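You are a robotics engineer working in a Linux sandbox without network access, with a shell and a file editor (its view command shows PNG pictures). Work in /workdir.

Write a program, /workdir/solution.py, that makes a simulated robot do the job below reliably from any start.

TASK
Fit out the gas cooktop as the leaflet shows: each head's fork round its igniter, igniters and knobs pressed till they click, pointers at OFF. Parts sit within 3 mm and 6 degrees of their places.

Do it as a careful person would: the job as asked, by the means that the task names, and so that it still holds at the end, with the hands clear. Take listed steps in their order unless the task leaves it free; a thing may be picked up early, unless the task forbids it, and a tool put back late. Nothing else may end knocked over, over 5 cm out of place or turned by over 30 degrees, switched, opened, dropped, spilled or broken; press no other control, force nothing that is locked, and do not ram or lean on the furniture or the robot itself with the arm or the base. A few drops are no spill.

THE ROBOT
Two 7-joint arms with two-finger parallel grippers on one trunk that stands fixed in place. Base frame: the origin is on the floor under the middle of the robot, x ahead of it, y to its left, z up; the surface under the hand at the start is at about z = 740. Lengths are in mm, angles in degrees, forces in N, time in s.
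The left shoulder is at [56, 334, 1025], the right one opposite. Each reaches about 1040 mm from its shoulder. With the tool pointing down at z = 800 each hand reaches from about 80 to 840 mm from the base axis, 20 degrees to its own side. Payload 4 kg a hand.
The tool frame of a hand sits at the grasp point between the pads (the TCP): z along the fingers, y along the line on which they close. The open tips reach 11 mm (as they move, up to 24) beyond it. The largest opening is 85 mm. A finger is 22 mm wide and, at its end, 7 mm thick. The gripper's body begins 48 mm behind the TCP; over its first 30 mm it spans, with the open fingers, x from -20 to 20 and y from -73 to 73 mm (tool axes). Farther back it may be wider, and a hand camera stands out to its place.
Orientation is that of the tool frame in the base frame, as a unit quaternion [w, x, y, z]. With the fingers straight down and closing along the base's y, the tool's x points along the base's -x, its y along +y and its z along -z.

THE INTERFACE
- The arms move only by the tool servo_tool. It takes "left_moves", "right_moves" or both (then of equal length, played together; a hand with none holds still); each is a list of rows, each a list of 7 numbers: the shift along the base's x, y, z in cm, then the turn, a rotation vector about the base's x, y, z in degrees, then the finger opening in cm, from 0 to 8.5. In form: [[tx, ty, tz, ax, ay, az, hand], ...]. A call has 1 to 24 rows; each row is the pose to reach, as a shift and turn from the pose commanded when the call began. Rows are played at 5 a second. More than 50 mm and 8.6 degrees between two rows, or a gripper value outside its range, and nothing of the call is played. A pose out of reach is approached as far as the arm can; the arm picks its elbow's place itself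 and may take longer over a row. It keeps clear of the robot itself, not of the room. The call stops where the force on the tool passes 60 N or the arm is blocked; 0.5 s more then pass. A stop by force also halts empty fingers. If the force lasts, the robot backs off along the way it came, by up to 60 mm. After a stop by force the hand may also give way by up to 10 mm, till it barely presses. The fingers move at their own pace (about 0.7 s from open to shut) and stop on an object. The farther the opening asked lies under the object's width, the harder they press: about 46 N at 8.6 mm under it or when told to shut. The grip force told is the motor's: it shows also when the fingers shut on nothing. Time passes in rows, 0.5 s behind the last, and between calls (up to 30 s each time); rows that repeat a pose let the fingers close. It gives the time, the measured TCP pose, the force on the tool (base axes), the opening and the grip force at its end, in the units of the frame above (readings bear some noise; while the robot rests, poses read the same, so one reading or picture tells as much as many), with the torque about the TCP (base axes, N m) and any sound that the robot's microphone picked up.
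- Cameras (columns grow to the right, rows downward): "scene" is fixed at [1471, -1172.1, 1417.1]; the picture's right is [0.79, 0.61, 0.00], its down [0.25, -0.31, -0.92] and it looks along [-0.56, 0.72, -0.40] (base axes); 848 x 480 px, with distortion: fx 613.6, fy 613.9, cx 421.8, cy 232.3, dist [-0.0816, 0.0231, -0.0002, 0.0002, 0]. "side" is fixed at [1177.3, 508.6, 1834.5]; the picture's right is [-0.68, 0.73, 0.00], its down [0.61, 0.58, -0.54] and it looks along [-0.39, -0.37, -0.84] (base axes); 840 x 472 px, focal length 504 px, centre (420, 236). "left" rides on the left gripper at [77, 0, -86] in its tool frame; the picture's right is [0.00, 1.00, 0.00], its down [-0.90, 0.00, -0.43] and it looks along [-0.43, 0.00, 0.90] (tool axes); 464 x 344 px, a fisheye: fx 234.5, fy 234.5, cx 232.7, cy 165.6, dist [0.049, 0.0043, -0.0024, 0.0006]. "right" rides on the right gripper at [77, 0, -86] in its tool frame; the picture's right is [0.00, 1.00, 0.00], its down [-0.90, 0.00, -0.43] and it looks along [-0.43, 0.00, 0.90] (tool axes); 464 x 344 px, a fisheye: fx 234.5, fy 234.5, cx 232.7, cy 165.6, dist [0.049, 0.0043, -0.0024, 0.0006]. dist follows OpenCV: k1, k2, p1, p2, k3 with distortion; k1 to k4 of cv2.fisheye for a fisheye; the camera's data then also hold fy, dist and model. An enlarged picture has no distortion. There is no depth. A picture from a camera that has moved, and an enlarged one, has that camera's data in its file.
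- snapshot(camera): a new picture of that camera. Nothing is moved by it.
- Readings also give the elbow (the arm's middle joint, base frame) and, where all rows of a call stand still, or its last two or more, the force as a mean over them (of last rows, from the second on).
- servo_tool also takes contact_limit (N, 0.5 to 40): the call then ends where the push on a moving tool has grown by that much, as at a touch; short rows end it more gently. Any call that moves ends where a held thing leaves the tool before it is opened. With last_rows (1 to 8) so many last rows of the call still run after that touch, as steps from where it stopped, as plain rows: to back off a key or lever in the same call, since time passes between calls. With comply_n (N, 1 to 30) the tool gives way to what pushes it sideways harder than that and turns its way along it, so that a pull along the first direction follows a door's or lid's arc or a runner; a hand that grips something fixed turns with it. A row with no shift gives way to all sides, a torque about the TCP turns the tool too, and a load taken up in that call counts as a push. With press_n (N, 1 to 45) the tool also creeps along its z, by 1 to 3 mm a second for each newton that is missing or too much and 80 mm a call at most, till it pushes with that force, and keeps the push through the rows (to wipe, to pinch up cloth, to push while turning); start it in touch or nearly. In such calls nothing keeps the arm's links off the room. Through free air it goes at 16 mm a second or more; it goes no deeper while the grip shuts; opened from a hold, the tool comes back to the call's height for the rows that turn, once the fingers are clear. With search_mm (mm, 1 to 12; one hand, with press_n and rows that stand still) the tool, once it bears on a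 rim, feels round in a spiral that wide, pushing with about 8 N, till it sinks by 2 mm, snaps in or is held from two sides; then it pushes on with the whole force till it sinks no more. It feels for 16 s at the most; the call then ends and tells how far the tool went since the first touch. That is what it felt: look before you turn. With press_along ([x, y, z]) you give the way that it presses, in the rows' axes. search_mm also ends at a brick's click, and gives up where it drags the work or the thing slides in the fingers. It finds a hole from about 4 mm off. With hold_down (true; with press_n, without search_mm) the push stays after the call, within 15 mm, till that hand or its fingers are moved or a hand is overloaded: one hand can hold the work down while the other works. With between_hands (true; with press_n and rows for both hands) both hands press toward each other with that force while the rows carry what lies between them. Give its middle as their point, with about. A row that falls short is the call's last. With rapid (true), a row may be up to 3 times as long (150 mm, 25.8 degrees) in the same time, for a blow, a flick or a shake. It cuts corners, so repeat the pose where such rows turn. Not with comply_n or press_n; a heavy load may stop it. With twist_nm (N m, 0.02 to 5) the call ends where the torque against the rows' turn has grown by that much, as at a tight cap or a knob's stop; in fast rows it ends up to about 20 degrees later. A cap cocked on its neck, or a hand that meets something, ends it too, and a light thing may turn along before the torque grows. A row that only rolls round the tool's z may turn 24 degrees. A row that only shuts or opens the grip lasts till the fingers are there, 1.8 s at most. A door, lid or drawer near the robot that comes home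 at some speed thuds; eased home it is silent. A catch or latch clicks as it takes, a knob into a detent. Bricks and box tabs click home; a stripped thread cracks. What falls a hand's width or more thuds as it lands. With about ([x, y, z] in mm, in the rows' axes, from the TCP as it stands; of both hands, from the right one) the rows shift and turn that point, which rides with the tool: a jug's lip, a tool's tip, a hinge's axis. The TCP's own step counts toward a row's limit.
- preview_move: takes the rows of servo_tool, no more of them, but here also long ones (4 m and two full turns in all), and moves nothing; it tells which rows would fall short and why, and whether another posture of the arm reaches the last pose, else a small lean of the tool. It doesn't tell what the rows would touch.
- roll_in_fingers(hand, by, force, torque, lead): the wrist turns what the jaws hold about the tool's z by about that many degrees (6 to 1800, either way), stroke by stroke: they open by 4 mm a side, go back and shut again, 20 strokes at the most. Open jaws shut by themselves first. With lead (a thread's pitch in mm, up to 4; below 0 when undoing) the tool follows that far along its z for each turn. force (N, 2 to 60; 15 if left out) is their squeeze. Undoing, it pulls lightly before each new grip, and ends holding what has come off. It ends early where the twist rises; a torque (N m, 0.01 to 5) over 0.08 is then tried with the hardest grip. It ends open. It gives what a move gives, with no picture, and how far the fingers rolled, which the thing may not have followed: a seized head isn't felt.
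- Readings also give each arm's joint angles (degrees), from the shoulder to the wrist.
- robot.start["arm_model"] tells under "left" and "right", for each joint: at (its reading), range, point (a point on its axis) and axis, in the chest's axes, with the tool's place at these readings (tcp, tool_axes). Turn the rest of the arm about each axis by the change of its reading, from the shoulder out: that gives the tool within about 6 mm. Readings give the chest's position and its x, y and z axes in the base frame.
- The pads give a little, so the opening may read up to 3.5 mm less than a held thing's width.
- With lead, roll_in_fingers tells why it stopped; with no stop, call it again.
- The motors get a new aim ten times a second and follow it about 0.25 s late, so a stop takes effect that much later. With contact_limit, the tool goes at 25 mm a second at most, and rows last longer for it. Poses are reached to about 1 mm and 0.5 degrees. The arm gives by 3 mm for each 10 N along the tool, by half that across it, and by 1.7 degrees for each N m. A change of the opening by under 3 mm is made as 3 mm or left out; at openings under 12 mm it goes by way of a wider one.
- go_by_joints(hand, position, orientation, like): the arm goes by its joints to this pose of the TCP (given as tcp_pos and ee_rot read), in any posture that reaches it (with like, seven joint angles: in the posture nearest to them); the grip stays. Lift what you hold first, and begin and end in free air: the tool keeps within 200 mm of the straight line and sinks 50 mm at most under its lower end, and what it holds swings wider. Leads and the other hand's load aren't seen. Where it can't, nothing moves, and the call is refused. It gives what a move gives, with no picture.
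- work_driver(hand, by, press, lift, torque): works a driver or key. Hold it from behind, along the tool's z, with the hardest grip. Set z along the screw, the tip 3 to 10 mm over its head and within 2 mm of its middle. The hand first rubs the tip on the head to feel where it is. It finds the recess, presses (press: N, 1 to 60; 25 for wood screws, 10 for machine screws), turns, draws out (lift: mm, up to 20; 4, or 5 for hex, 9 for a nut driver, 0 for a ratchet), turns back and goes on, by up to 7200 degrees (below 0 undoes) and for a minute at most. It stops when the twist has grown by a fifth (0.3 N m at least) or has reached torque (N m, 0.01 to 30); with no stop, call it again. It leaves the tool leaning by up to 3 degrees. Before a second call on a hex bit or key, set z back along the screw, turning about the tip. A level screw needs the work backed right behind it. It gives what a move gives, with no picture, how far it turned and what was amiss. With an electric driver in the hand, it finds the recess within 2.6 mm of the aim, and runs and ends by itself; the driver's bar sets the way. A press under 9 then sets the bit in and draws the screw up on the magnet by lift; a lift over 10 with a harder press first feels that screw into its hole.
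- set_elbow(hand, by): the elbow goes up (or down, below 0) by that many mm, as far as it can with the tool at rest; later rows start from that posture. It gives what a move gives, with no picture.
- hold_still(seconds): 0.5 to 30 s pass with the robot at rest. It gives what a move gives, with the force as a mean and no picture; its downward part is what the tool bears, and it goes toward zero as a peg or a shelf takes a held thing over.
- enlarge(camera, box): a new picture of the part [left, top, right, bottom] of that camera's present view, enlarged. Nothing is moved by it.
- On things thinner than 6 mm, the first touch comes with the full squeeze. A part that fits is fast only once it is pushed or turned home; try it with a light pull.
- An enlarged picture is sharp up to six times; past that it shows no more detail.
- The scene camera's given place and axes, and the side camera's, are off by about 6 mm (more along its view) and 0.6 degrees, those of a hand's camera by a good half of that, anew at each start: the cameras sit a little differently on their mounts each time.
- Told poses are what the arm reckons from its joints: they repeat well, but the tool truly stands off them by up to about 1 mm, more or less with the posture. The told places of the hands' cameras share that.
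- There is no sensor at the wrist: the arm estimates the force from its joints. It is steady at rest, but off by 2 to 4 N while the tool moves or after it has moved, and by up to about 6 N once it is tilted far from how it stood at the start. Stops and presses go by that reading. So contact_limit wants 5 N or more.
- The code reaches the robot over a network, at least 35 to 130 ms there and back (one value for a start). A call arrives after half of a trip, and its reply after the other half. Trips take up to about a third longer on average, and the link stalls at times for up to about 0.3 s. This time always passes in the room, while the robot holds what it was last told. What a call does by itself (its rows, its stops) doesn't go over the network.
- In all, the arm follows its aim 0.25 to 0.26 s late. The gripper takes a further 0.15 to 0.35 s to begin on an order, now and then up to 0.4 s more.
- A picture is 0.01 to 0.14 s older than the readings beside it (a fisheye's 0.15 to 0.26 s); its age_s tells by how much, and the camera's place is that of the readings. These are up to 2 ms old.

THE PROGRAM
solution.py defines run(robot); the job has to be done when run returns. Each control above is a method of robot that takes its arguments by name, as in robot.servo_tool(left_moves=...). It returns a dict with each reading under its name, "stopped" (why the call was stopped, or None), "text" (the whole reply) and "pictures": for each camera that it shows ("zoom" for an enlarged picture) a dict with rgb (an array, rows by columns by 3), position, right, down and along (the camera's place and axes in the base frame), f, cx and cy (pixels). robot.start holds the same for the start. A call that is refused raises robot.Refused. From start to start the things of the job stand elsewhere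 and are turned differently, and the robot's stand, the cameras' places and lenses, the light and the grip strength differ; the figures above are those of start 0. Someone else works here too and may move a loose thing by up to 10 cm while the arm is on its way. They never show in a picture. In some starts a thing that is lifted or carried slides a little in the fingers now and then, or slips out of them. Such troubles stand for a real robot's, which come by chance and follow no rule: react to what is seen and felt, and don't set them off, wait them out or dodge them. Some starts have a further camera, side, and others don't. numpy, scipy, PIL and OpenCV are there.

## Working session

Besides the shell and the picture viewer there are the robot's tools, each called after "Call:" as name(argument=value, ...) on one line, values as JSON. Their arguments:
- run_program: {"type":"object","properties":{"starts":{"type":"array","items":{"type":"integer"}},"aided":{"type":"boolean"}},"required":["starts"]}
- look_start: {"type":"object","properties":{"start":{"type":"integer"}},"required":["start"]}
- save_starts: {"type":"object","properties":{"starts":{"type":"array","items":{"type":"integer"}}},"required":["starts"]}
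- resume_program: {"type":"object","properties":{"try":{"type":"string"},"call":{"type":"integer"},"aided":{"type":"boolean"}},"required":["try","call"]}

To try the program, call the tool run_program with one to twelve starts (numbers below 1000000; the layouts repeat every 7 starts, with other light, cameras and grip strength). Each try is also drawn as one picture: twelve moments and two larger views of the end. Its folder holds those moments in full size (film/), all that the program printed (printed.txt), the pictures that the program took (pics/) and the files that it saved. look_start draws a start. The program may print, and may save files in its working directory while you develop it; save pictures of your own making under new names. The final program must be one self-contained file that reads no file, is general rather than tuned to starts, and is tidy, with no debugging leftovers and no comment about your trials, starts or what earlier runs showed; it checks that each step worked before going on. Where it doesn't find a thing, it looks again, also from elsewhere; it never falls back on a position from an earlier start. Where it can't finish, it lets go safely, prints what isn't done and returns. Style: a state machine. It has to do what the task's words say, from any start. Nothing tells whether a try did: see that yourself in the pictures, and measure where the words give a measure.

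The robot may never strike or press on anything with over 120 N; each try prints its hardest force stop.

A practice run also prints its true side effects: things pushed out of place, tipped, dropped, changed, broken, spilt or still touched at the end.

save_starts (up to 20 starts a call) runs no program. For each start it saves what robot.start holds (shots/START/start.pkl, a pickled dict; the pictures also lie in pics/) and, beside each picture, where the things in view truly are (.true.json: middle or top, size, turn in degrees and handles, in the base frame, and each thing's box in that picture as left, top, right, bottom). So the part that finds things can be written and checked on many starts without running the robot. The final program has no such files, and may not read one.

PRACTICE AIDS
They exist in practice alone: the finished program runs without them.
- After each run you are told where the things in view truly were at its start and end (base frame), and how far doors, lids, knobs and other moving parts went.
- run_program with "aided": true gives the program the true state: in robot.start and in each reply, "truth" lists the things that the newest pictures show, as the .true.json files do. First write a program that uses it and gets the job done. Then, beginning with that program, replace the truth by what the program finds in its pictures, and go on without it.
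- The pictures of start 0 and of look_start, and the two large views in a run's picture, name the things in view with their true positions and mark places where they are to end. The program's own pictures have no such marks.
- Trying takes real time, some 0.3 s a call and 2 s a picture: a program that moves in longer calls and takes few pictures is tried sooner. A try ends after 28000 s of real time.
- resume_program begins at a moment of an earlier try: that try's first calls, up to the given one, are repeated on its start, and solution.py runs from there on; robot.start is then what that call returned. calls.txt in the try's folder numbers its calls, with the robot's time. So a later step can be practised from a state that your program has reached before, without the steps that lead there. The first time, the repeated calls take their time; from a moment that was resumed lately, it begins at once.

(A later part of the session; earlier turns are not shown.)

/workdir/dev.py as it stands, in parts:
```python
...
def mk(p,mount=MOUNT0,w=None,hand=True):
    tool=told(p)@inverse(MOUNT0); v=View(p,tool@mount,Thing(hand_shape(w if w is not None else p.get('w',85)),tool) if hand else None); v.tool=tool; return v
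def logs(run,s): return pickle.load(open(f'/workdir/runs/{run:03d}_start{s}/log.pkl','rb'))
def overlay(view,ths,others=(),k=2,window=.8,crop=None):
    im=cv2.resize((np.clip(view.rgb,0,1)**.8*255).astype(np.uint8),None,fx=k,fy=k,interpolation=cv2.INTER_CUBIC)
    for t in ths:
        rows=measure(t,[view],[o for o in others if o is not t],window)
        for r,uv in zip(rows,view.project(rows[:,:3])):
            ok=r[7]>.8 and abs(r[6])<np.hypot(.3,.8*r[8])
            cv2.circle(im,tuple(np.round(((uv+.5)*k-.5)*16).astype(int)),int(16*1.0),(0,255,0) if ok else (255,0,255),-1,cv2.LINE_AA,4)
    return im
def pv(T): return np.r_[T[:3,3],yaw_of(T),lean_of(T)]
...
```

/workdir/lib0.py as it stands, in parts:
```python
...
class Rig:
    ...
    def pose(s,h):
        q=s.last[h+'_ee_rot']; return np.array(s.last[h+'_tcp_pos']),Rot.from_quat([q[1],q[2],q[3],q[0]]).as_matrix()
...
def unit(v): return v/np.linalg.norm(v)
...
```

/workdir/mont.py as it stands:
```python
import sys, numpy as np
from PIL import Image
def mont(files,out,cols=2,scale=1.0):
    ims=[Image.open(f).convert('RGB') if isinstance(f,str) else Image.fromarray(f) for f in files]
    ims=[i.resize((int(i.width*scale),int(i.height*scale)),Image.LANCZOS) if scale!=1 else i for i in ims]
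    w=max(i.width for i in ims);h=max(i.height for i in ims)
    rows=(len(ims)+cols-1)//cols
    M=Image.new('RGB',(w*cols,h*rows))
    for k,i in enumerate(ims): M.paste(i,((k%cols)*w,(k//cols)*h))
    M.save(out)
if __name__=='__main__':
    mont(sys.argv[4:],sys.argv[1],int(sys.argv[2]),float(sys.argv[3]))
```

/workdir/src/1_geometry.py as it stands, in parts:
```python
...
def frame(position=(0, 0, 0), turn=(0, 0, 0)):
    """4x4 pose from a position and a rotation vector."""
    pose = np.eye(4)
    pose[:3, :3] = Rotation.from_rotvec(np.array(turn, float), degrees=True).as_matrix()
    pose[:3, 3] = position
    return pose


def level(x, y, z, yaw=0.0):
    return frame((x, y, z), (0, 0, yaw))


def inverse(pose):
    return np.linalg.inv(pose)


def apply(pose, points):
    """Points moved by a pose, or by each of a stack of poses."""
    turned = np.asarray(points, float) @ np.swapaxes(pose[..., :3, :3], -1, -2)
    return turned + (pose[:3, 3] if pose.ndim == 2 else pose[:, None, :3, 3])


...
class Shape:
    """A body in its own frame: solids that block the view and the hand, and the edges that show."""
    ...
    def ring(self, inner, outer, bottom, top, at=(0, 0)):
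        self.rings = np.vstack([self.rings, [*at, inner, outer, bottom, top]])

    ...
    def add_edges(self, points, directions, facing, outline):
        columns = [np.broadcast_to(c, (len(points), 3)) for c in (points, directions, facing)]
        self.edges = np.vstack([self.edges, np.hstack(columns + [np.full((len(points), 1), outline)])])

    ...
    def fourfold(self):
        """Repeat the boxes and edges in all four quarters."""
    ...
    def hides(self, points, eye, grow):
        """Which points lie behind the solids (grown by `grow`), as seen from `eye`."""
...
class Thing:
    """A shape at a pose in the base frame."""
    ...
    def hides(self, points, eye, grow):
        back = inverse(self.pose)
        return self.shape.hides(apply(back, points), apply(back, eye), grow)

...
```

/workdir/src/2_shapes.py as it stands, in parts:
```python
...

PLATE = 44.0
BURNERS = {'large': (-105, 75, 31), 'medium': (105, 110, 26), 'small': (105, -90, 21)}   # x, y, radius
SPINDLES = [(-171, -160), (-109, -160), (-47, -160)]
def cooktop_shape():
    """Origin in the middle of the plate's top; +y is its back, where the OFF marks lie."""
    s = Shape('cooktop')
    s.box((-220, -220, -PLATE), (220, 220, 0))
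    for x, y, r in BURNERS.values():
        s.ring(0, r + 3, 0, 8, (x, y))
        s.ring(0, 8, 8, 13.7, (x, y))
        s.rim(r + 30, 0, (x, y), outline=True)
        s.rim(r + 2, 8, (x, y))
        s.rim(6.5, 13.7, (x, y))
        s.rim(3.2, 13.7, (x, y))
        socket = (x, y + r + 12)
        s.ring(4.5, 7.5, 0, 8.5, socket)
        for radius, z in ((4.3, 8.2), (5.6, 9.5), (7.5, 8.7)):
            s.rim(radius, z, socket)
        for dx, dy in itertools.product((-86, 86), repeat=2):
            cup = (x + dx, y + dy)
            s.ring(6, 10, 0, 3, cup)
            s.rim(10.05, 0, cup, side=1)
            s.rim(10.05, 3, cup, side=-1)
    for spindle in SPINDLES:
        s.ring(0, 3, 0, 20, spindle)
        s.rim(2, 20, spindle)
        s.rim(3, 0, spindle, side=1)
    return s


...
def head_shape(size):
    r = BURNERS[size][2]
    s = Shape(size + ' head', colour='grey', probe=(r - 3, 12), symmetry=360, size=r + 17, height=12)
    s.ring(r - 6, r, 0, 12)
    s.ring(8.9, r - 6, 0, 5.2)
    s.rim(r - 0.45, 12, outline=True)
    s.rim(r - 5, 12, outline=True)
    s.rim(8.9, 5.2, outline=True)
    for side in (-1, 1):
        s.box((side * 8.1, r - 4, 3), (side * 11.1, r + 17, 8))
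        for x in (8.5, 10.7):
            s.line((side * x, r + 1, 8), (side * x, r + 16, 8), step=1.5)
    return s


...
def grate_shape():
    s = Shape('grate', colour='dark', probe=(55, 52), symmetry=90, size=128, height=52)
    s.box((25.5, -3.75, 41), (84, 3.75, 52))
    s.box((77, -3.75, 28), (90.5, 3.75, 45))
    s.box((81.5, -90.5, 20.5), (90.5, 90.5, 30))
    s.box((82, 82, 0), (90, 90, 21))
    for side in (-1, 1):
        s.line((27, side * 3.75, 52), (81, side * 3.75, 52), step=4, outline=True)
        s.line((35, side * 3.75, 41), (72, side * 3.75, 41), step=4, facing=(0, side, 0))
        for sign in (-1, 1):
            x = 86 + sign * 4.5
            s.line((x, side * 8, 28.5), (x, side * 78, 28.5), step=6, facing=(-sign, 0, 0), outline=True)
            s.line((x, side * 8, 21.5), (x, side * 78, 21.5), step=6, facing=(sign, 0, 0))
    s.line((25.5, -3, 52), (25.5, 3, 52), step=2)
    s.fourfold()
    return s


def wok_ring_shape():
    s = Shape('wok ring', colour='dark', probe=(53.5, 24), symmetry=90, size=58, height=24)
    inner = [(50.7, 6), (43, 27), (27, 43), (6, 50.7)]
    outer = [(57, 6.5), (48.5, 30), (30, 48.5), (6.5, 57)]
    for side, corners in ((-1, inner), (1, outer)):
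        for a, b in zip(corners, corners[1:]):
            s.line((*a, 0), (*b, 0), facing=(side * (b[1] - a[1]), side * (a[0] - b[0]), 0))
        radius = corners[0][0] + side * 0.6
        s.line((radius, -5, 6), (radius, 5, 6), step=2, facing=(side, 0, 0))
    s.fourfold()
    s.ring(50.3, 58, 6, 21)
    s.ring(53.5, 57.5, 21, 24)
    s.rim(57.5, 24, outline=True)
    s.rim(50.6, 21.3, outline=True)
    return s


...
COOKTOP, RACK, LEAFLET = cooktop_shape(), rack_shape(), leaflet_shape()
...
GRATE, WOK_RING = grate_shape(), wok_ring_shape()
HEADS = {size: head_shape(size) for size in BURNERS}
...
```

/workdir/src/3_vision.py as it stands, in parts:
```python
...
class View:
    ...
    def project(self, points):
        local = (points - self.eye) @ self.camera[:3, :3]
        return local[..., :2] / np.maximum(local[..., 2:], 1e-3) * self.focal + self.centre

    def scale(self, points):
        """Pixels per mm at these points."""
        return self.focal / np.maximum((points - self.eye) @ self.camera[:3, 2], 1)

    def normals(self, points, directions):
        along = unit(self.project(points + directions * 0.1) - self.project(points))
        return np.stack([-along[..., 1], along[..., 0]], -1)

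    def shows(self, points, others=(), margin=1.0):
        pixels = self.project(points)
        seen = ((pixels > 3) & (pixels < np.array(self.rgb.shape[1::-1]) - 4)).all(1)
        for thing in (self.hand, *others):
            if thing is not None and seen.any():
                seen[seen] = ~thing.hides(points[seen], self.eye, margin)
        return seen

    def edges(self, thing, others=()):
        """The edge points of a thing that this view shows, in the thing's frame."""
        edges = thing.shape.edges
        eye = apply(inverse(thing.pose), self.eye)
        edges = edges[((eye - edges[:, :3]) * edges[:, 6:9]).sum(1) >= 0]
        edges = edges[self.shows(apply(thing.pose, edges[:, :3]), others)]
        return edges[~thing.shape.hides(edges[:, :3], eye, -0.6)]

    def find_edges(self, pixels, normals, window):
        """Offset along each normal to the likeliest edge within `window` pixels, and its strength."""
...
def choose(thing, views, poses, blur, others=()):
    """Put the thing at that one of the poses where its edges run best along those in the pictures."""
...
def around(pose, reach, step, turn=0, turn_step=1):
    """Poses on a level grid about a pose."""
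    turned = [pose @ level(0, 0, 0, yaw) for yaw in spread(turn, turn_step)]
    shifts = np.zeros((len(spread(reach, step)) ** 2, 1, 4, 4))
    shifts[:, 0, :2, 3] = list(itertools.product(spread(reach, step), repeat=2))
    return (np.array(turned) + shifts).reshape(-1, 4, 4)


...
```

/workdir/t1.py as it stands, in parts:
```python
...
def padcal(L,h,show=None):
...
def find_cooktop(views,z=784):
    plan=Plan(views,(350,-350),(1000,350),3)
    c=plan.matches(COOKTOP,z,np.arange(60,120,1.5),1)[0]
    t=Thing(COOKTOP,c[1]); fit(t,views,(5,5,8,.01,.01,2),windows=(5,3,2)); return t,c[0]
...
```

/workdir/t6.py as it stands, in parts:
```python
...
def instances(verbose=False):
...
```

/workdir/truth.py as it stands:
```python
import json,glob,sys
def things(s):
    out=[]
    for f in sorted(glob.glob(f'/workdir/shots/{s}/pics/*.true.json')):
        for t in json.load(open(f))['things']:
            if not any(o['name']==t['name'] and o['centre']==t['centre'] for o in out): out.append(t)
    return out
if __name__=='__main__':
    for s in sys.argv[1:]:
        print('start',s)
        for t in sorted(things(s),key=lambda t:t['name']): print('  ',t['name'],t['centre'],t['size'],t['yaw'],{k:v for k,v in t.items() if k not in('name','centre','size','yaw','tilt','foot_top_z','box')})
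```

View /workdir/v/a.png

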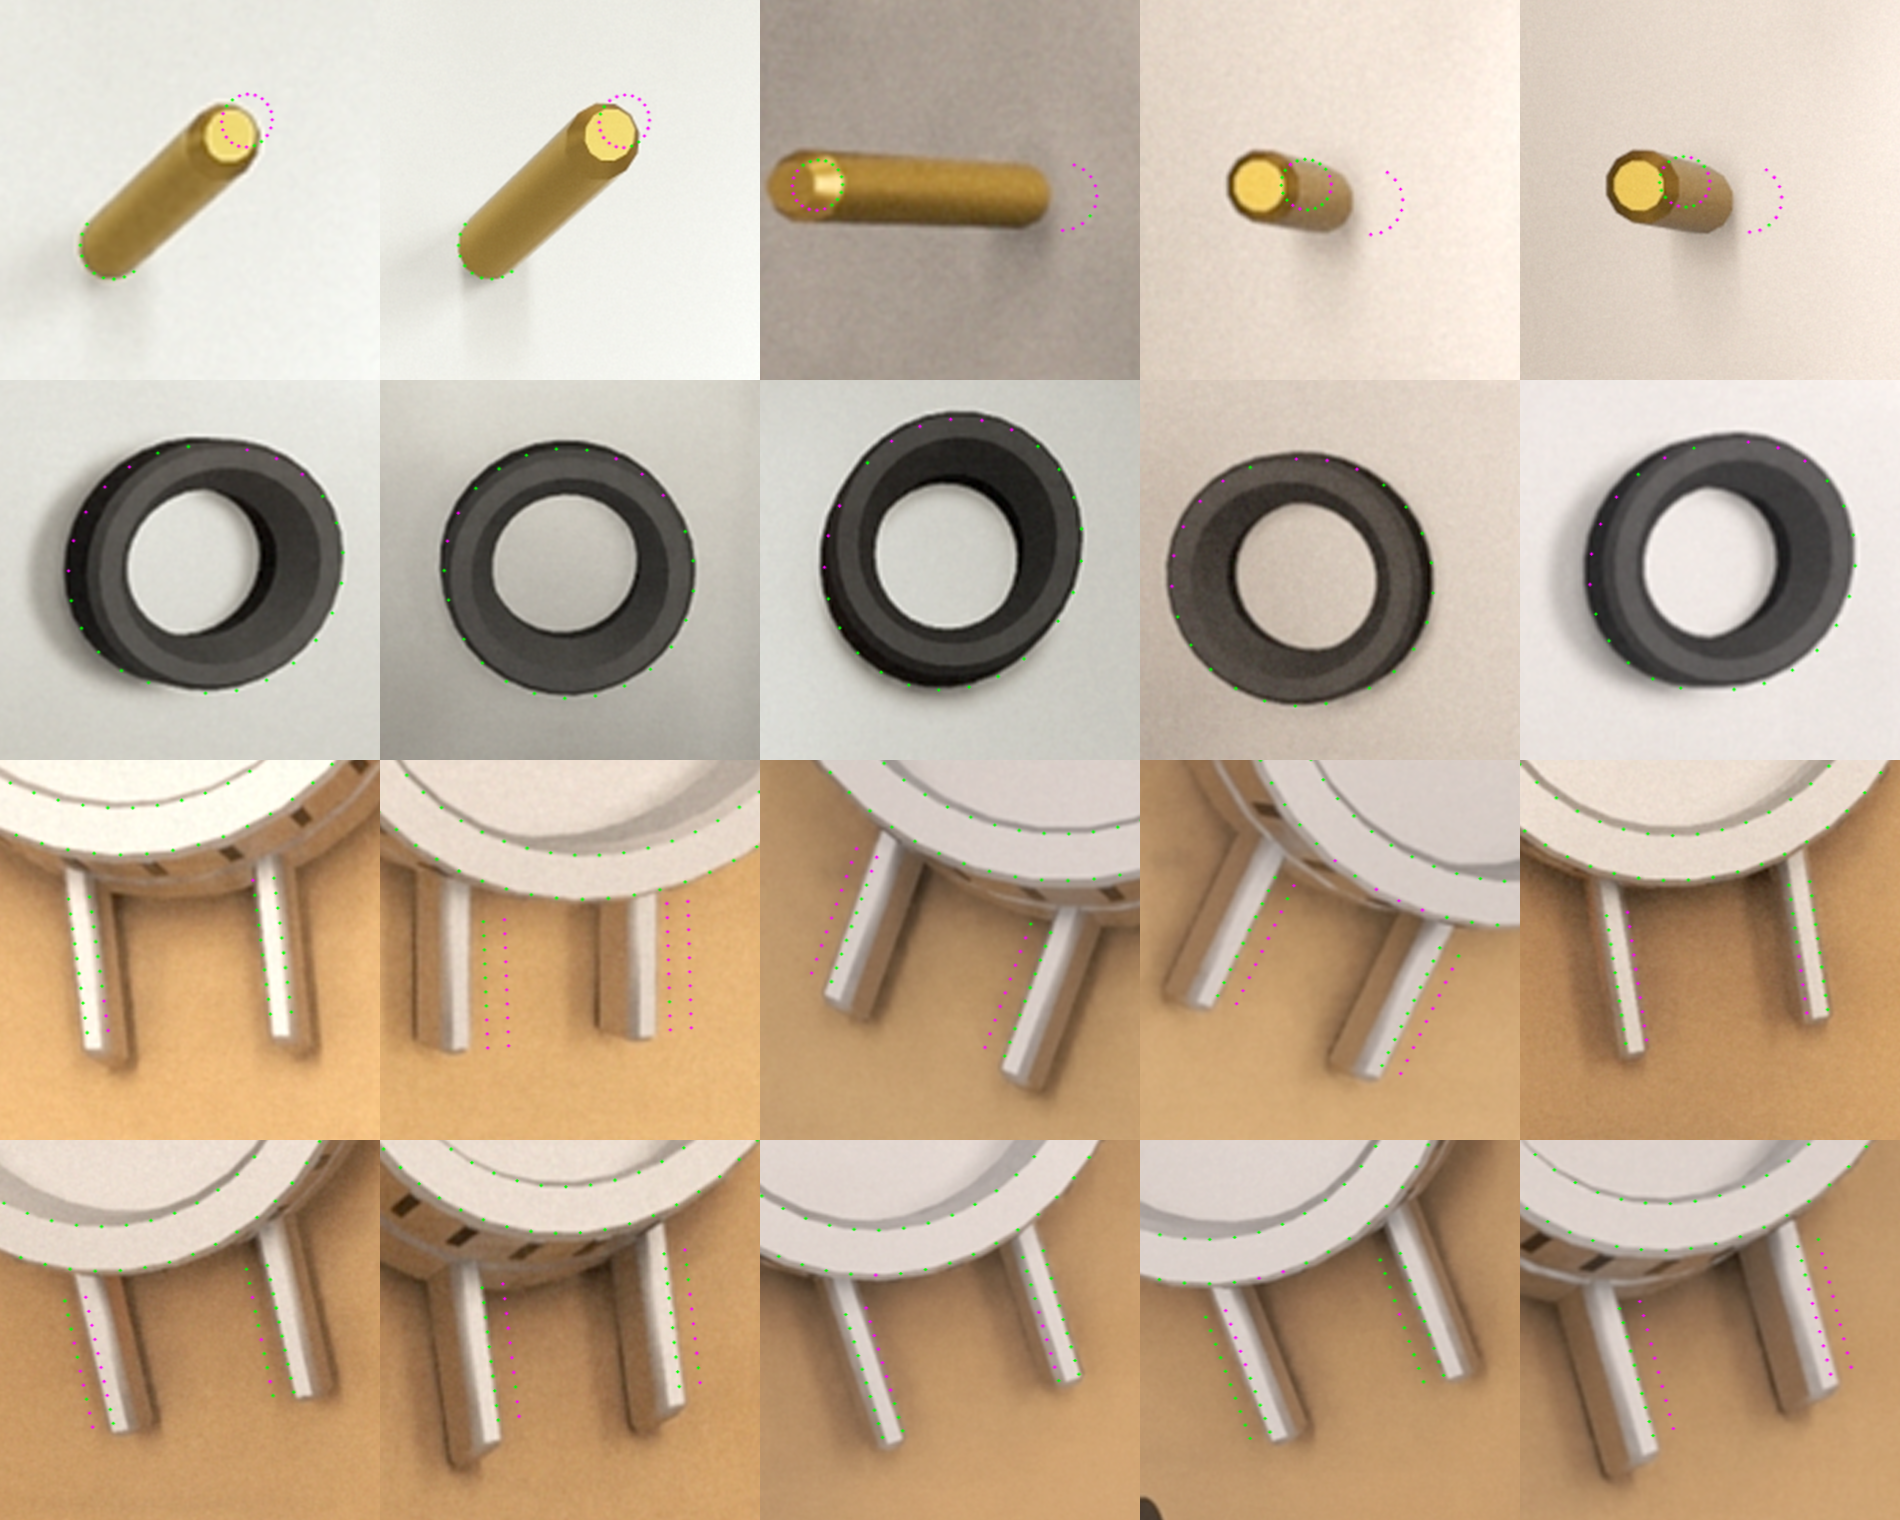

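```bash
cd /workdir && python3 - <<'E'
s=open('src/2_shapes.py').read()
s=s.replace("""            s.ring(6, 10, 0, 3, cup)
            s.rim(10.05, 0, cup, side=1)
            s.rim(10.05, 3, cup, side=-1)
""","""            s.ring(8, 10.5, 0, 4, cup)
            for radius, z, side in ((10.6, 0, 1), (10.4, 3.6, -1), (5.7, 0, -1), (5.9, 1.3, 1)):
                s.rim(radius, z, cup, side)
""").replace("""        s.ring(0, 3, 0, 20, spindle)
        s.rim(2, 20, spindle)
""","""        s.ring(0, 3, 0, 17.5, spindle)
        s.rim(2, 18, spindle)
        s.rim(3, 17, spindle)
""").replace("""        s.box((side * 8.1, r - 4, 3), (side * 11.1, r + 17, 8))
        for x in (8.5, 10.7):
            s.line((side * x, r + 1, 8), (side * x, r + 16, 8), step=1.5)
""","""        s.box((side * 8.4, r - 4, 0), (side * 11.4, r + 17, 5))
        for x in (8.8, 11):
            s.line((side * x, r + 1, 5), (side * x, r + 16, 5), step=1.5)
""")
open('src/2_shapes.py','w').write(s)
E
cat > t9.py <<'E'
from t6 import *
def refine(items,build,th,sig,wins=(1.2,1,.8,.6,.5,.4),ps=(1,1,1,.1,.1,.5),minscale=2):
    th=np.array(th,float); D=[[v,t.pose.copy(),t.pose.copy(),t.shape] for t,vs in items for v in vs]; K=len(th)
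    for win in wins:
        H=np.diag(np.array(sig,float)**-2*np.ones(K)); b=np.zeros(K); S={}; res=[]
        for d in D:
            v,p0,_,old=d
            if old not in S: S[old]=[build(old,th)]+[build(old,th+e*.05) for e in np.eye(K)]
            sh=S[old][0]; t=Thing(sh,d[2]); fit(t,[v],ps,windows=(win*1.3,win)); d[2]=pose=t.pose
            E=sh.edges; eye=apply(inverse(pose),v.eye); ok=((eye-E[:,:3])*E[:,6:9]).sum(1)>=0; P=apply(pose,E[:,:3]); ok&=v.shows(P)&~sh.hides(E[:,:3],eye,-.6)&(v.scale(P)>minscale)
            if ok.sum()<20: continue
            P=P[ok]; n=v.normals(P,E[ok,3:6]@pose[:3,:3].T); uv=v.project(P); sc=v.scale(P); off,st=v.find_edges(uv,n,np.maximum(win*sc,2)); off/=sc
            J=np.transpose([((v.project(apply(pose@frame(e[:3]*.1,e[3:]*.1),E[ok,:3]))-uv)*n).sum(1)*10/sc for e in np.eye(6)])
            G=np.transpose([((v.project(apply(pose,s2.edges[ok,:3]))-uv)*n).sum(1)*20/sc for s2 in S[old][1:]])
            w=(st/(st+1.5))**2/(1+(off/(win/2.5))**2)/.1**2*.2
            A=J.T@(J*w[:,None])+np.diag(np.array(ps,float)**-2); B=J.T@(G*w[:,None]); X=np.linalg.solve(A,B)
            H+=G.T@(G*w[:,None])-B.T@X; b+=G.T@(w*off)-X.T@(J.T@(w*off)); res.append(np.mean((st>.8)&(abs(off)<.3)))
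        th+=np.linalg.solve(H,b)
    print(th,'+-',np.sqrt(np.diag(np.linalg.inv(H))),'q %.2f'%np.mean(res))
    return th
def wok(old,p):
    s=Shape('w')
    inner=[(p[0],6),(p[1],p[2]),(p[2],p[1]),(6,p[0])]; outer=[(p[3],6.5),(p[4],p[5]),(p[5],p[4]),(6.5,p[3])]
    for side,corners,r in ((-1,inner,p[6]),(1,outer,p[7])):
        for a,b in zip(corners,corners[1:]): s.line((*a,0),(*b,0),step=2.9,facing=(side*(b[1]-a[1]),side*(a[0]-b[0]),0)); s.edges=s.edges
        s.line((r,-4.5,p[8]),(r,4.5,p[8]),step=2,facing=(side,0,0))
    s.fourfold(); s.rings=old.rings; s.rim(p[9],24); s.rim(p[10],p[11]); return s
def fixed(f):
    def g(old,p):
        L=Shape.line; R=Shape.rim
        def line(s,a,b,step=3,facing=(0,0,0),outline=False):
            a,b=np.array(a,float),np.array(b,float); parts=(np.arange(8)[:,None]+.5)/8; s.add_edges(a+(b-a)*parts,unit(b-a),np.array(facing,float),outline)
        def rim(s,radius,z,at=(0,0),side=0,outline=False):
            angles=np.linspace(0,2*np.pi,40,endpoint=False)+.07; out=np.c_[np.cos(angles),np.sin(angles),0*angles]; s.add_edges(out*radius+[*at,z],np.cross([0,0,1],out),out*side,outline)
        Shape.line,Shape.rim=line,rim
        try: return f(old,p)
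        finally: Shape.line,Shape.rim=L,R
    return g
def top(old,p):
    s=Shape('c'); s.rings,s.boxes=old.rings,old.boxes
    for x,y,r in BURNERS.values():
        s.rim(r+p[0],0,(x,y)); s.rim(r+p[1],p[2],(x,y)); s.rim(p[3],p[4],(x,y)); s.rim(3.2,p[4],(x,y))
        for radius,z in ((4.3,p[5]-1.3),(5.6,p[5]),(7.5,p[5]-.8)): s.rim(radius,z,(x,y+r+p[6]))
        for dx,dy in itertools.product((-p[7],p[7]),repeat=2):
            for radius,z,side in ((p[8],0,1),(p[9],p[10],-1),(p[11],0,-1),(p[12],p[13],1)): s.rim(radius,z,(x+dx,y+dy),side)
    for sp in SPINDLES: sp=np.array(sp)+p[14:16]; s.rim(2,p[16],sp); s.rim(3,p[16]-1,sp); s.rim(3,0,sp,1)
    return s
def head(old,p):
    r=old.size-17; s=Shape('h'); s.rings,s.boxes=old.rings,old.boxes
    s.rim(r-p[0],12); s.rim(r-p[1],12); s.rim(p[2],p[3])
    for side in (-1,1):
        for x in p[4:6]: s.line((side*x,r+1,p[6]),(side*x,r+16,p[6]))
    return s
def grate(old,p):
    s=Shape('g')
    for side in (-1,1):
        s.line((27,side*p[0],52),(81,side*p[0],52)); s.line((35,side*p[1],p[2]),(72,side*p[1],p[2]),facing=(0,side,0))
        for sign in (-1,1):
            x=p[3]+sign*p[4]; s.line((x,side*8,p[5]),(x,side*78,p[5]),facing=(-sign,0,0)); s.line((x,side*8,p[6]),(x,side*78,p[6]),facing=(sign,0,0))
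    s.line((p[7],-3,52),(p[7],3,52)); s.fourfold(); s.boxes=old.boxes; return s
I=instances(); of=lambda sh:[i for i in I if i[0].shape is sh]
refine(of(WOK_RING),fixed(wok),[50.7,43,27,57,48.5,30,50.1,57.6,5.5,57.5,50.6,21.3],1)
refine(sum((of(h) for h in HEADS.values()),[]),fixed(head),[.45,5,8.9,5.2,8.8,11,5],1)
refine(of(GRATE),fixed(grate),[3.75,3.75,41,86,4.5,28.5,21.5,25.5],1,minscale=1)
refine(of(COOKTOP),fixed(top),[30,2,8,6.5,13.7,9.5,12,86,10.6,10.4,3.6,5.7,5.9,1.3,0,0,18],.5)
E
time python3 t9.py 2>&1 | sed 's/np.float64//g'
```

```text
[51.55 44.05 27.48 57.8  49.36 30.74 50.94 58.22  6.47 58.09 51.11 21.36] +- [0.1  0.11 0.12 0.17 0.21 0.26 0.21 0.13 0.31 0.1  0.09 0.08] q 0.89
[ 0.51  5.    8.92  5.3   9.01 10.89  4.36] +- [0.03 0.02 0.01 0.03 1.   0.02 0.14] q 0.98
[ 4.02  3.98 41.64 85.37  4.63 28.48 22.78 26.08] +- [0.04 0.38 0.88 0.39 0.08 1.   0.25 0.13] q 0.97
[29.89  2.04  8.09  6.51 13.78  9.43 12.06 85.54 10.26 10.42  3.28  6.13  6.18  1.85  0.48  0.01 17.82] +- [0.03 0.02 0.05 0.01 0.05 0.05 0.02 0.01 0.02 0.02 0.06 0.02 0.02 0.06 0.29 0.27 0.06] q 0.92
real	0m7.992s
user	0m7.730s
sys	0m0.569s
```

```bash
cd /workdir && python3 truth.py 0 | cut -c1-120 && python3 - <<'E'
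s=open('src/2_shapes.py').read()
s=s.replace("itertools.product((-86, 86), repeat=2)","itertools.product((-85.5, 85.5), repeat=2)")
s=s.replace("((10.6, 0, 1), (10.4, 3.6, -1), (5.7, 0, -1), (5.9, 1.3, 1))","((10.3, 0, 1), (10.4, 3.3, -1), (6.1, 0, -1), (6.2, 1.9, 1))")
s=s.replace("s.rim(r + 30, 0, (x, y), outline=True)","s.rim(r + 29.9, 0, (x, y), outline=True)")
s=s.replace("s.rim(r - 0.45, 12","s.rim(r - 0.5, 12").replace("""        for x in (8.8, 11):
            s.line((side * x, r + 1, 5), (side * x, r + 16, 5), step=1.5)""","""        for x in (9, 10.9):
            s.line((side * x, r + 1, 4.5), (side * x, r + 16, 4.5), step=1.5)""").replace("(side * 11.4, r + 17, 5)","(side * 11.4, r + 17, 4.5)")
s=s.replace("""    inner = [(50.7, 6), (43, 27), (27, 43), (6, 50.7)]
    outer = [(57, 6.5), (48.5, 30), (30, 48.5), (6.5, 57)]""","""    inner = [(51.5, 6), (44, 27.5), (27.5, 44), (6, 51.5)]
    outer = [(57.7, 6.5), (49.3, 30.7), (30.7, 49.3), (6.5, 57.7)]""").replace("radius = corners[0][0] + side * 0.6","radius = corners[0][0] + side * 0.5").replace("s.line((radius, -5, 6), (radius, 5, 6), step=2,","s.line((radius, -4.5, 6.3), (radius, 4.5, 6.3), step=1.5,")
s=s.replace("""    s.ring(50.3, 58, 6, 21)
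    s.ring(53.5, 57.5, 21, 24)
    s.rim(57.5, 24, outline=True)
    s.rim(50.6, 21.3, outline=True)""","""    s.ring(51, 58, 6.3, 21.3)
    s.ring(54, 58, 21.3, 24)
    s.rim(58, 24, outline=True)
    s.rim(51, 21.3, outline=True)""")
a=s.index("    s.box((25.5, -3.75, 41)"); b=s.index("    s.fourfold()\n    return s\n\n\ndef wok")
s=s[:a]+"""    s.box((26, -4, 41.5), (84, 4, 52))
    s.box((77, -4, 28), (90, 4, 45))
    s.box((81, -90, 22.5), (90, 90, 28.5))
    s.box((81.5, 81.5, 0), (89.5, 89.5, 23))
    for side in (-1, 1):
        s.line((27, side * 4, 52), (81, side * 4, 52), step=4, outline=True)
        s.line((35, side * 4, 41.5), (72, side * 4, 41.5), step=4, facing=(0, side, 0))
        for sign in (-1, 1):
            x = 85.5 + sign * 4.6
            s.line((x, side * 8, 28.5), (x, side * 78, 28.5), step=6, facing=(-sign, 0, 0), outline=True)
            s.line((x, side * 8, 22.7), (x, side * 78, 22.7), step=6, facing=(sign, 0, 0))
    s.line((26, -3, 52), (26, 3, 52), step=2)
"""+s[b:]
open('src/2_shapes.py','w').write(s)
E
python3 -c "
from t6 import *
instances(True)"; ls pics start0/pics; ls runs/004_start1 runs/006_start1; cat runs/006_start1/solution.py | sed -n '/^def run/,$p'; cat runs/006_start1/printed.txt | cut -c1-420 | head -60
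```

```text
start 0
   burner knob [868.0, 309.0, 752.0] [38.0, 38.0, 25.0] 93.0 {}
   burner knob [903.0, 394.0, 752.0] [38.0, 38.0, 25.0] 86.0 {}
   flame ring [725.0, 337.0, 747.0] [62.0, 62.0, 14.0] 86.0 {}
   gas cooktop [657.0, -15.0, 772.0] [440.0, 440.0, 64.0] 88.0 {}
   igniter [785.0, 275.0, 763.0] [12.0, 12.0, 33.0] 90.0 {}
   igniter [740.0, 275.0, 763.0] [12.0, 12.0, 33.0] 90.0 {}
   large burner cap [490.0, -304.0, 746.0] [66.0, 66.0, 13.0] 82.0 {}
   large burner head [782.0, -295.0, 746.0] [62.0, 79.0, 12.0] 94.0 {}
   medium burner cap [635.0, 284.0, 746.0] [56.0, 56.0, 13.0] 75.0 {}
   medium burner head [683.0, -296.0, 746.0] [52.0, 69.0, 12.0] 101.0 {}
   pan grate [820.0, -466.0, 766.0] [181.0, 181.0, 52.0] 65.0 {}
   pan grate [552.0, -503.0, 766.0] [181.0, 181.0, 52.0] 100.0 {}
   pan grate [510.0, 477.0, 766.0] [181.0, 181.0, 52.0] 102.0 {}
   small burner cap [484.0, 268.0, 746.0] [46.0, 46.0, 13.0] 57.0 {}
   small burner head [577.0, -328.0, 746.0] [42.0, 59.0, 12.0] 95.0 {}
   wok ring [696.0, 563.0, 752.0] [116.0, 116.0, 24.0] 89.0 {}
cooktop left 11 0.91 [-1.   -0.18  0.67  0.35  0.16]
cooktop right 5 0.66 [-0.68  0.9   2.5   0.17  0.38]
large head 2 0.75 [-0.37  0.68  0.92 -0.22  0.04]
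large cap 1 0.95 [-0.92  0.79  0.65  0.    0.  ]
grate 2 0.93 [-1.25  0.86  0.3  -0.31  0.02]
medium head 3 0.83 [-0.05  1.08  1.1   0.14  0.03]
medium cap 4 0.98 [-1.03 -0.01 -0.88 -0.    0.05]
grate 1 0.99 [-0.48  1.1   0.28  0.24  0.02]
small head 3 0.74 [-0.59  0.63  0.47  0.02  0.02]
flame ring 6 0.93 [-1.07 -0.45 -1.1   0.    0.02]
wok ring 3 0.85 [-0.37 -0.09 -1.86  0.37  0.02]
igniter 5 0.92 [-0.72 -0.23  0.4  -0.    0.  ]
knob 2 0.96 [-0.62  0.08 -0.68 -0.14  0.01]
igniter 3 0.90 [-0.69 -0.29  0.29 -0.    0.01]
knob 2 0.98 [-0.62 -0.25 -0.8  -0.02  0.02]
cooktop left 13 0.92 [-0.91  0.37  0.72  0.19  0.15]
cooktop right 7 0.73 [-0.62 -0.73  1.57  0.45  0.03]
large head 2 0.69 [ 0.16 -1.1   0.17 -0.22  0.01]
large cap 1 0.78 [-0.53 -0.16  0.91  0.    0.01]
grate 1 0.99 [-1.01 -0.81  0.06 -0.28  0.01]
medium head 3 0.82 [-0.56 -0.6   0.67  0.36  0.03]
medium cap 4 0.91 [-0.01  0.67 -0.4   0.    0.02]
grate 1 0.85 [-0.58 -0.58  0.52 -0.1   0.01]
small head 3 0.66 [ 0.38 -0.97  0.21 -0.08  0.02]
flame ring 3 0.94 [-0.43  0.63 -0.46 -0.    0.03]
wok ring 3 0.79 [-0.53  1.2  -1.02  0.2   0.  ]
igniter 5 0.81 [-0.37  0.79  1.03  0.    0.01]
knob 3 0.87 [-0.61  1.29 -0.69 -0.3   0.02]
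igniter 3 0.87 [-0.44  0.83  0.78  0.    0.01]
knob 2 0.95 [-0.32  1.21 -0.85 -0.31  0.02]
pics:

start0/pics:
000_left.json
000_left.png
000_right.json
000_right.png
000_scene.json
000_scene.png
000_side.json
000_side.png
runs/004_start1:
calls.txt
film
film.png
log.pkl
pics
printed.txt
solution.py

runs/006_start1:
calls.txt
film
film.png
log.pkl
pics
printed.txt
solution.py
def run(robot):
    g=Rig(robot)
    def still(h,t=0.5):
        t0=time.time(); g.last=robot.hold_still(seconds=t); g.say(h,[],'still',g.last,t0)
    def txt(r): print('TEXT',[l for l in r['text'].split('\n') if not l.startswith(('left','right','chest','t:'))],[k for k in r if not k.startswith(('left','right','chest'))], r['left_ee_rot'],r['right_ee_rot'])
    a=np.radians(90.29); c=np.array([655.9,11.8])
    def W(x,y,z): return np.array([c[0]+x*np.cos(a)-y*np.sin(a),c[1]+x*np.sin(a)+y*np.cos(a),z])
    try:
        h='left'
        jgo(g,'left',[540,380,1080],tool(0,0)); jgo(g,'right',[540,-380,1080],tool(0,0))
        g.grip(h,30)
        for X,S,head,mode in (([740,275],W(105,148,0),-20,0),([785,275],W(105,-57,0),-20,1),([695,275],W(-105,118,0),-35,2)):
            R=tool(0,20); off=np.array([0,0,770.])-R[:,2]*18; p=np.array([*X,0])+off
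            jgo(g,h,p+[0,0,100],R); g.goto(h,p+[0,0,10],R); g.goto(h,p,R,step=4,contact_limit=8); r=g.grip(h,0)
            p1,R1=g.pose(h); rel=R1.T@(np.array([*X,747])-p1)
            g.goto(h,p+[0,0,20],R,step=5);g.goto(h,p+[0,0,120],R)
            R=tool(head,20); q=S+[0,0,793.5]-R@rel
            jgo(g,h,q+[0,0,80],R); g.goto(h,q+[0,0,10],R); still(h); g.zoom(h,S+[0,0,790],70,'hover'); g.goto(h,q+[0,0,3],R)
            r=g.goto(h,q-[0,0,14],R,step=2,contact_limit=6); txt(r); print('seated z would be',q[2]-8)
            if mode==0:
                for k in range(14):
                    r=g.call(h,[[0,0,-.2,0,0,0,0]]*3); txt(r)
                    if 'click' in r['text'] or r['stopped']: break
            elif mode==1:
                for F in (10,20,30):
                    r=g.call(h,[[0,0,0,0,0,0,0]]*10,press_n=F,press_along=[0,0,-1]); txt(r)
                    if 'click' in r['text']: break
            else:
                r=g.call(h,[[0,0,0,0,0,0,0]]*5,press_n=35,press_along=[0,0,-1],search_mm=3); txt(r)
            still(h); g.zoom(h,S+[0,0,790],70,'pressed')
            txt(g.grip(h,30)); still(h); g.goto(h,q+[0,0,80],R); still(h); g.zoom(h,S+[0,0,790],50,'after')
    finally: g.save()
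ik [-22.  26. -27.  69.  12.  87.  -3.] 0.02
servo left 0 joints t 9.4 pos [540.1, 380.0, 1080.0] F [0.7, -0.8, 0.9] M [0.18, -0.01, 0.03] w 85.1 0.1 q [-21.9, 25.8, -26.7, 69.7, 11.3, 86.7, -2.9] stop None [] real 4.6
   err [0.1 0.  0. ] [ 0.   -0.34 -0.23] [225.0, 402.9, 1405.0]
ik [-22.  26. -27.  69.  12.  87.  -3.] 0.02
servo right 0 joints t 17.5 pos [540.2, -380.0, 1079.4] F [-0.2, 0.9, 0.6] M [-0.31, -0.01, -0.07] w 85.1 0.1 q [-21.9, 26.3, -26.9, 69.2, 11.5, 87.3, -3.0] stop None [] real 4.5
   err [ 0.2  0.  -0.6] [0.11 0.23 0.11] [228.1, -403.9, 1403.0]
servo left 1 {} t 19.2 pos [540.0, 380.0, 1080.1] F [0.7, -0.4, 1.2] M [0.12, -0.01, 0.01] w 30.3 0.1 q [-21.9, 25.8, -26.7, 69.7, 11.3, 86.7, -2.9] stop None [] real 1.2
ik [ -4.  46. -19.  73.  23.  44. -21.] 0.01
servo left 0 joints t 22.2 pos [733.9, 275.1, 886.5] F [-0.3, -0.8, 0.4] M [0.01, -0.17, 0.08] w 30.3 0.1 q [-4.3, 46.1, -18.8, 73.0, 22.6, 44.5, -20.3] stop None [] real 1.7
   err [ 0.06  0.1  -0.41] [ 0.02  0.3  -0.11] [361.1, 357.9, 1318.1]
servo left 4 {} t 23.5 pos [733.4, 274.7, 796.6] F [-0.3, 0.2, -0.6] M [-0.02, -0.17, 0.04] w 30.3 0.0 q [-2.2, 52.4, -14.4, 78.3, 25.0, 32.0, -23.8] stop None [] real 0.8
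   err [-0.44 -0.3  -0.31] [ 0.   -0.39  0.  ]
servo left 3 {'contact_limit': 8} t 24.7 pos [733.9, 274.6, 787.8] F [0.5, 0.7, 0.9] M [-0.07, -0.06, 0.04] w 30.3 0.1 q [-2.0, 53.2, -13.9, 78.5, 25.2, 31.0, -24.1] stop None [] real 0.9
   err [ 0.06 -0.4   0.89] [ 0.   -0.39  0.  ]
servo left 1 {} t 26.0 pos [733.8, 274.8, 787.7] F [0.5, -0.4, 0.1] M [0.1, -0.16, 0.05] w 12.6 38.5 q [-2.5, 53.3, -14.5, 78.1, 24.9, 31.5, -23.6] stop None [] real 0.9
servo left 5 {} t 27.6 pos [734.1, 274.8, 807.2] F [0.2, -1.2, -0.5] M [0.17, -0.09, 0.14] w 12.6 39.3 q [-2.1, 51.6, -14.6, 77.4, 24.6, 34.0, -23.3] stop None [] real 1.3
   err [ 0.26 -0.2   0.29] [ 0.36 -0.04 -0.05]
servo left 4 {} t 28.9 pos [734.1, 275.2, 906.5] F [-0.3, 0.1, 0.2] M [0.01, -0.03, 0.08] w 12.6 39.4 q [-4.5, 44.9, -19.5, 71.6, 22.5, 47.1, -20.4] stop None [] real 1.3
   err [ 0.26  0.2  -0.41] [0.03 0.19 0.47]
ik [  3.  25. -32. 110.  33.  32. -36.] 0.0
servo left 0 joints t 31.4 pos [501.3, 117.0, 914.4] F [-0.6, -1.1, -0.1] M [0.18, -0.29, 0.16] w 12.6 38.9 q [4.0, 24.8, -31.4, 110.2, 31.9, 32.1, -35.5] stop None [] real 2.7
   err [-0.12 -0.74  0.2 ] [ 0.08  0.11 -0.22] [233.9, 324.0, 1408.2]
servo left 3 {} t 32.5 pos [500.9, 118.1, 843.8] F [-0.6, -1.0, 1.1] M [0.25, -0.22, 0.18] w 12.6 39.1 q [12.7, 30.9, -19.7, 115.6, 41.4, 19.4, -45.5] stop None [] real 1.3
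   err [-0.52  0.36 -0.4 ] [0.02 0.   0.01]
servo left 0 still t 33.6 pos [501.0, 118.4, 844.1] F [-0.6, -0.8, 1.2] M [0.22, -0.19, 0.18] w 12.6 39.0 q [12.6, 30.8, -19.7, 115.6, 41.4, 19.5, -45.4] stop None [] real 1.0
zoom hover [133, 95, 332, 294] 471.2 232.4 159.0 (464, 464, 3) real 0.6
servo left 2 {} t 34.6 pos [501.9, 117.8, 837.2] F [-1.4, -1.2, 0.4] M [0.32, -0.37, 0.28] w 12.6 38.5 q [13.7, 31.6, -18.3, 115.7, 42.2, 18.3, -46.4] stop None [] real 0.8
   err [ 0.48  0.06 -0.  ] [0.02 0.   0.01]
servo left 9 {'contact_limit': 6} t 36.1 pos [502.5, 118.3, 834.3] F [-1.2, -1.3, 0.8] M [0.31, -0.36, 0.27] w 12.6 39.3 q [14.1, 31.9, -17.7, 115.8, 42.5, 17.7, -46.6] stop stopped in row 4 (left hand): the force on the tool changed by as much as was asked; the commanded pose now lies on the row's line, as far along as the tool got [] real 1.7
   err [ 1.08  0.56 14.1 ] [0.02 0.   0.01]
TEXT ["stopped in row 4 (left hand): the force on the tool changed by as much as was asked; the commanded pose now lies on the row's line, as far along as the tool got"] ['stopped', 'text', 't', 'stopped in row 4 (left hand)', 'truth', 'pictures'] [0.03, 0.97, -0.171, 0.171] [-0.001, 1.0, 0.001, -0.002]
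seated z would be 826.20196263307
servo left 3 {} t 37.2 pos [502.1, 118.2, 834.3] F [-0.9, 0.6, 3.9] M [0.35, -0.38, 0.27] w 12.6 38.4 q [14.7, 31.8, -17.1, 116.0, 42.7, 17.5, -47.2] stop None [] real 1.2
TEXT [] ['stopped', 'text', 't', 'truth', 'pictures'] [0.029, 0.97, -0.171, 0.173] [-0.001, 1.0, 0.001, -0.002]
servo left 3 {} t 38.4 pos [501.7, 118.8, 833.5] F [-2.1, 0.9, 7.1] M [0.37, -0.29, 0.29] w 12.6 39.1 q [14.7, 31.9, -17.0, 116.1, 42.8, 17.4, -47.1] stop None [] real 1.3
TEXT [] ['stopped', 'text', 't', 'truth', 'pictures'] [0.029, 0.97, -0.171, 0.172] [-0.001, 1.0, 0.001, -0.002]
servo left 3 {} t 39.5 pos [501.7, 118.7, 833.5] F [-3.1, 2.1, 10.3] M [0.43, -0.28, 0.3] w 12.6 38.7 q [15.0, 31.8, -16.8, 116.1, 42.9, 17.3, -47.3] stop None [] real 1.1
TEXT [] ['stopped', 'text', 't', 'truth', 'pictures'] [0.028, 0.97, -0.171, 0.173] [-0.001, 1.0, 0.001, -0.002]
servo left 3 {} t 40.7 pos [501.9, 119.5, 827.3] F [-0.8, 2.6, 4.5] M [0.17, -0.34, 0.14] w 12.6 38.5 q [15.2, 32.5, -16.1, 116.3, 43.2, 16.4, -47.6] stop None [] real 1.3
TEXT ['heard: snap'] ['stopped', 'text', 't', 'heard', 'truth', 'pictures'] [0.03, 0.97, -0.169, 0.171] [-0.001, 1.0, 0.001, -0.002]
servo left 3 {} t 41.8 pos [501.9, 119.5, 827.2] F [-1.7, 2.5, 7.0] M [0.15, -0.41, 0.16] w 12.6 38.5 q [15.7, 32.4, -15.5, 116.5, 43.5, 15.9, -48.1] stop None [] real 1.5
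TEXT [] ['stopped', 'text', 't', 'truth', 'pictures'] [0.03, 0.97, -0.168, 0.173] [-0.001, 1.0, 0.001, -0.002]
servo left 3 {} t 43.0 pos [501.8, 119.5, 827.2] F [-3.0, 3.1, 11.5] M [0.19, -0.35, 0.18] w 12.6 38.9 q [15.9, 32.4, -15.3, 116.6, 43.6, 15.8, -48.3] stop None [] real 1.4
TEXT [] ['stopped', 'text', 't', 'truth', 'pictures'] [0.03, 0.97, -0.168, 0.174] [-0.001, 1.0, 0.001, -0.002]
servo left 3 {} t 44.1 pos [501.8, 119.5, 827.2] F [-4.1, 3.8, 15.3] M [0.2, -0.36, 0.14] w 12.6 38.6 q [16.0, 32.4, -15.1, 116.7, 43.7, 15.7, -48.4] stop None [] real 1.4
TEXT [] ['stopped', 'text', 't', 'truth', 'pictures'] [0.029, 0.97, -0.168, 0.174] [-0.001, 1.0, 0.001, -0.001]
servo left 3 {} t 45.3 pos [501.7, 119.5, 827.2] F [-5.3, 4.3, 19.0] M [0.23, -0.36, 0.15] w 12.6 38.4 q [16.3, 32.3, -14.7, 116.8, 43.8, 15.4, -48.6] stop None [] real 1.4
TEXT [] ['stopped', 'text', 't', 'truth', 'pictures'] [0.029, 0.97, -0.168, 0.175] [-0.001, 1.0, 0.001, -0.001]
servo left 3 {} t 46.5 pos [501.7, 119.5, 827.2] F [-6.3, 5.0, 22.7] M [0.27, -0.34, 0.15] w 12.6 38.9 q [16.5, 32.3, -14.5, 116.8, 43.9, 15.4, -48.8] stop None [] real 1.4
TEXT [] ['stopped', 'text', 't', 'truth', 'pictures'] [0.029, 0.969, -0.169, 0.176] [-0.001, 1.0, 0.001, -0.001]
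servo left 3 {} t 47.6 pos [501.7, 119.5, 827.1] F [-7.6, 5.7, 26.5] M [0.28, -0.35, 0.15] w 12.6 39.0 q [16.9, 32.2, -14.1, 117.0, 44.2, 15.0, -49.1] stop None [] real 1.5
TEXT [] ['stopped', 'text', 't', 'truth', 'pictures'] [0.028, 0.969, -0.169, 0.178] [-0.001, 1.0, 0.001, -0.001]
servo left 3 {} t 48.8 pos [501.7, 119.5, 826.8] F [-8.5, 6.5, 29.6] M [0.28, -0.34, 0.15] w 12.6 38.6 q [17.2, 32.2, -13.7, 117.1, 44.4, 14.7, -49.3] stop None [] real 1.2
TEXT [] ['stopped', 'text', 't', 'truth', 'pictures'] [0.028, 0.969, -0.169, 0.178] [-0.001, 1.0, 0.001, -0.001]
servo left 3 {} t 49.9 pos [502.2, 119.2, 825.7] F [-8.9, 6.7, 29.8] M [0.25, -0.39, 0.2] w 12.6 38.8 q [17.5, 32.4, -13.3, 117.2, 44.5, 14.3, -49.5] stop None [] real 1.2
TEXT [] ['stopped', 'text', 't', 'truth', 'pictures'] [0.029, 0.969, -0.169, 0.178] [-0.001, 1.0, 0.001, -0.001]
servo left 3 {} t 51.1 pos [502.7, 119.3, 824.4] F [-7.8, 6.7, 30.7] M [0.26, -0.47, 0.2] w 12.6 38.9 q [18.0, 32.5, -12.6, 117.3, 44.7, 13.9, -49.8] stop None [] real 1.3
TEXT [] ['stopped', 'text', 't', 'truth', 'pictures'] [0.029, 0.969, -0.168, 0.18] [-0.001, 1.0, 0.001, -0.001]
servo left 3 {} t 52.2 pos [502.7, 119.0, 823.8] F [-8.1, 7.1, 33.7] M [0.28, -0.46, 0.23] w 12.6 38.6 q [18.3, 32.5, -12.2, 117.4, 44.9, 13.6, -50.1] stop None [] real 1.4
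TEXT [] ['stopped', 'text', 't', 'truth', 'pictures'] [0.029, 0.969, -0.168, 0.181] [-0.001, 1.0, 0.001, -0.001]
```

```bash
cd /workdir && sed -i 's/^PLATE = 44.0/PLATE = 46.0/' src/2_shapes.py && sed -i 's/z=784):/z=786):/' t1.py && python3 - <<'E'
import pickle,numpy as np
s=pickle.load(open('shots/0/start.pkl','rb'))
print(s['arm_model']['left']['range']); print({k:v for k,v in s['pictures']['left'].items() if k!='rgb'}); print(list(s))
E
cat > t10.py <<'E'
from dev import *
from t1 import padcal,find_cooktop
ims=[]
for s in range(0,7):
    L=logs(7,s); M={h:padcal(L,h)[0] for h in ('left','right')}
    if s==0: print([(p['name'],p['hand'],np.round(p['tcp'][0]),p['rgb'].shape) for p in L if p['name'] in('top','side')])
    vs=[mk(p,M[p['hand']]) for p in L if p['name']=='top']; ck,_=find_cooktop(vs[:1])
    vs=[mk([p for p in L if p['name']==n and p['hand']==h][0],M[h]) for n in ('top','side') for h in M]
    stand=frame(turn=(0,0,90))@frame(turn=(60,0,0))
    t=Thing(LEAFLET,level(400,0,740)@stand); t0=time.time()
    P=np.array([p@stand for p in around(level(400,0,740),100,5,8,2)]); choose(t,vs[:2],P,3,[ck]); t1=time.time()-t0
    q=fit(t,vs[:2],(5,5,2,.1,2,2),[ck],windows=(6,4,2,1.5)); print(s,'%.2f %.1fs'%(q,t1),pv(t.pose))
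    if s in(0,3,5): ims+=[overlay(v,[t],[ck],k=1,window=1.5) for v in vs]
mont(ims,'v/a.png',4)
E
python3 t10.py
```

```text
[[-175.0, 175.0], [-126.0, 126.0], [-175.0, 175.0], [2.0, 145.0], [-175.0, 175.0], [-117.0, 117.0], [-175.0, 175.0]]
{'position': array([ 373.9,  302.9, 1169.5]), 'right': array([-1.6e-03,  1.0e+00, -4.0e-04]), 'down': array([0.9017, 0.0016, 0.4324]), 'along': array([ 4.324e-01,  3.000e-04, -9.017e-01]), 'f': 234.5, 'cx': 232.7, 'cy': 165.6, 'fy': 234.5, 'dist': array([ 0.049 ,  0.0043, -0.0024,  0.0006]), 'model': 'fisheye', 'age_s': 0.219}
['stopped', 'text', 't', 'left_tcp_pos', 'left_ee_rot', 'left_ft_force', 'left_moment', 'left_gripper_width', 'left_grip_force', 'left_joint angles', 'left_elbow', 'right_tcp_pos', 'right_ee_rot', 'right_ft_force', 'right_moment', 'right_gripper_width', 'right_grip_force', 'right_joint angles', 'right_elbow', 'chest position', 'chest axes', 'pictures', 'arm_model']
[('side', 'left', array([ 540.,  430., 1059.]), (464, 464, 3)), ('side', 'left', array([ 720.,  430., 1060.]), (464, 464, 3)), ('top', 'left', array([ 600.,   90., 1030.]), (464, 464, 3)), ('top', 'left', array([ 640.,  140., 1031.]), (464, 464, 3)), ('top', 'left', array([ 639.,   60., 1030.]), (464, 464, 3)), ('side', 'left', array([ 401.,  450., 1060.]), (464, 464, 3)), ('side', 'right', array([ 540., -430., 1060.]), (464, 464, 3)), ('side', 'right', array([ 720., -429., 1060.]), (464, 464, 3)), ('top', 'right', array([ 600.,  -90., 1030.]), (464, 464, 3)), ('top', 'right', array([ 641., -140., 1030.]), (464, 464, 3)), ('top', 'right', array([ 640.,  -60., 1030.]), (464, 464, 3)), ('side', 'right', array([ 401., -450., 1060.]), (464, 464, 3))]
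0 0.78 0.4s [398.99 -75.53 740.26  89.7   59.82]
1 0.93 0.3s [402.51   3.2  743.25  89.6   61.33]
2 0.97 0.2s [423.66 -25.85 740.34  88.68  59.98]
3 1.00 0.3s [405.11  -0.06 742.88  89.94  61.02]
4 1.00 0.3s [424.88 -26.6  744.72  92.09  61.68]
5 0.59 0.3s [435.59  87.08 741.86  91.23  61.05]
6 0.99 0.3s [427.9   34.03 744.96  89.71  62.19]
```

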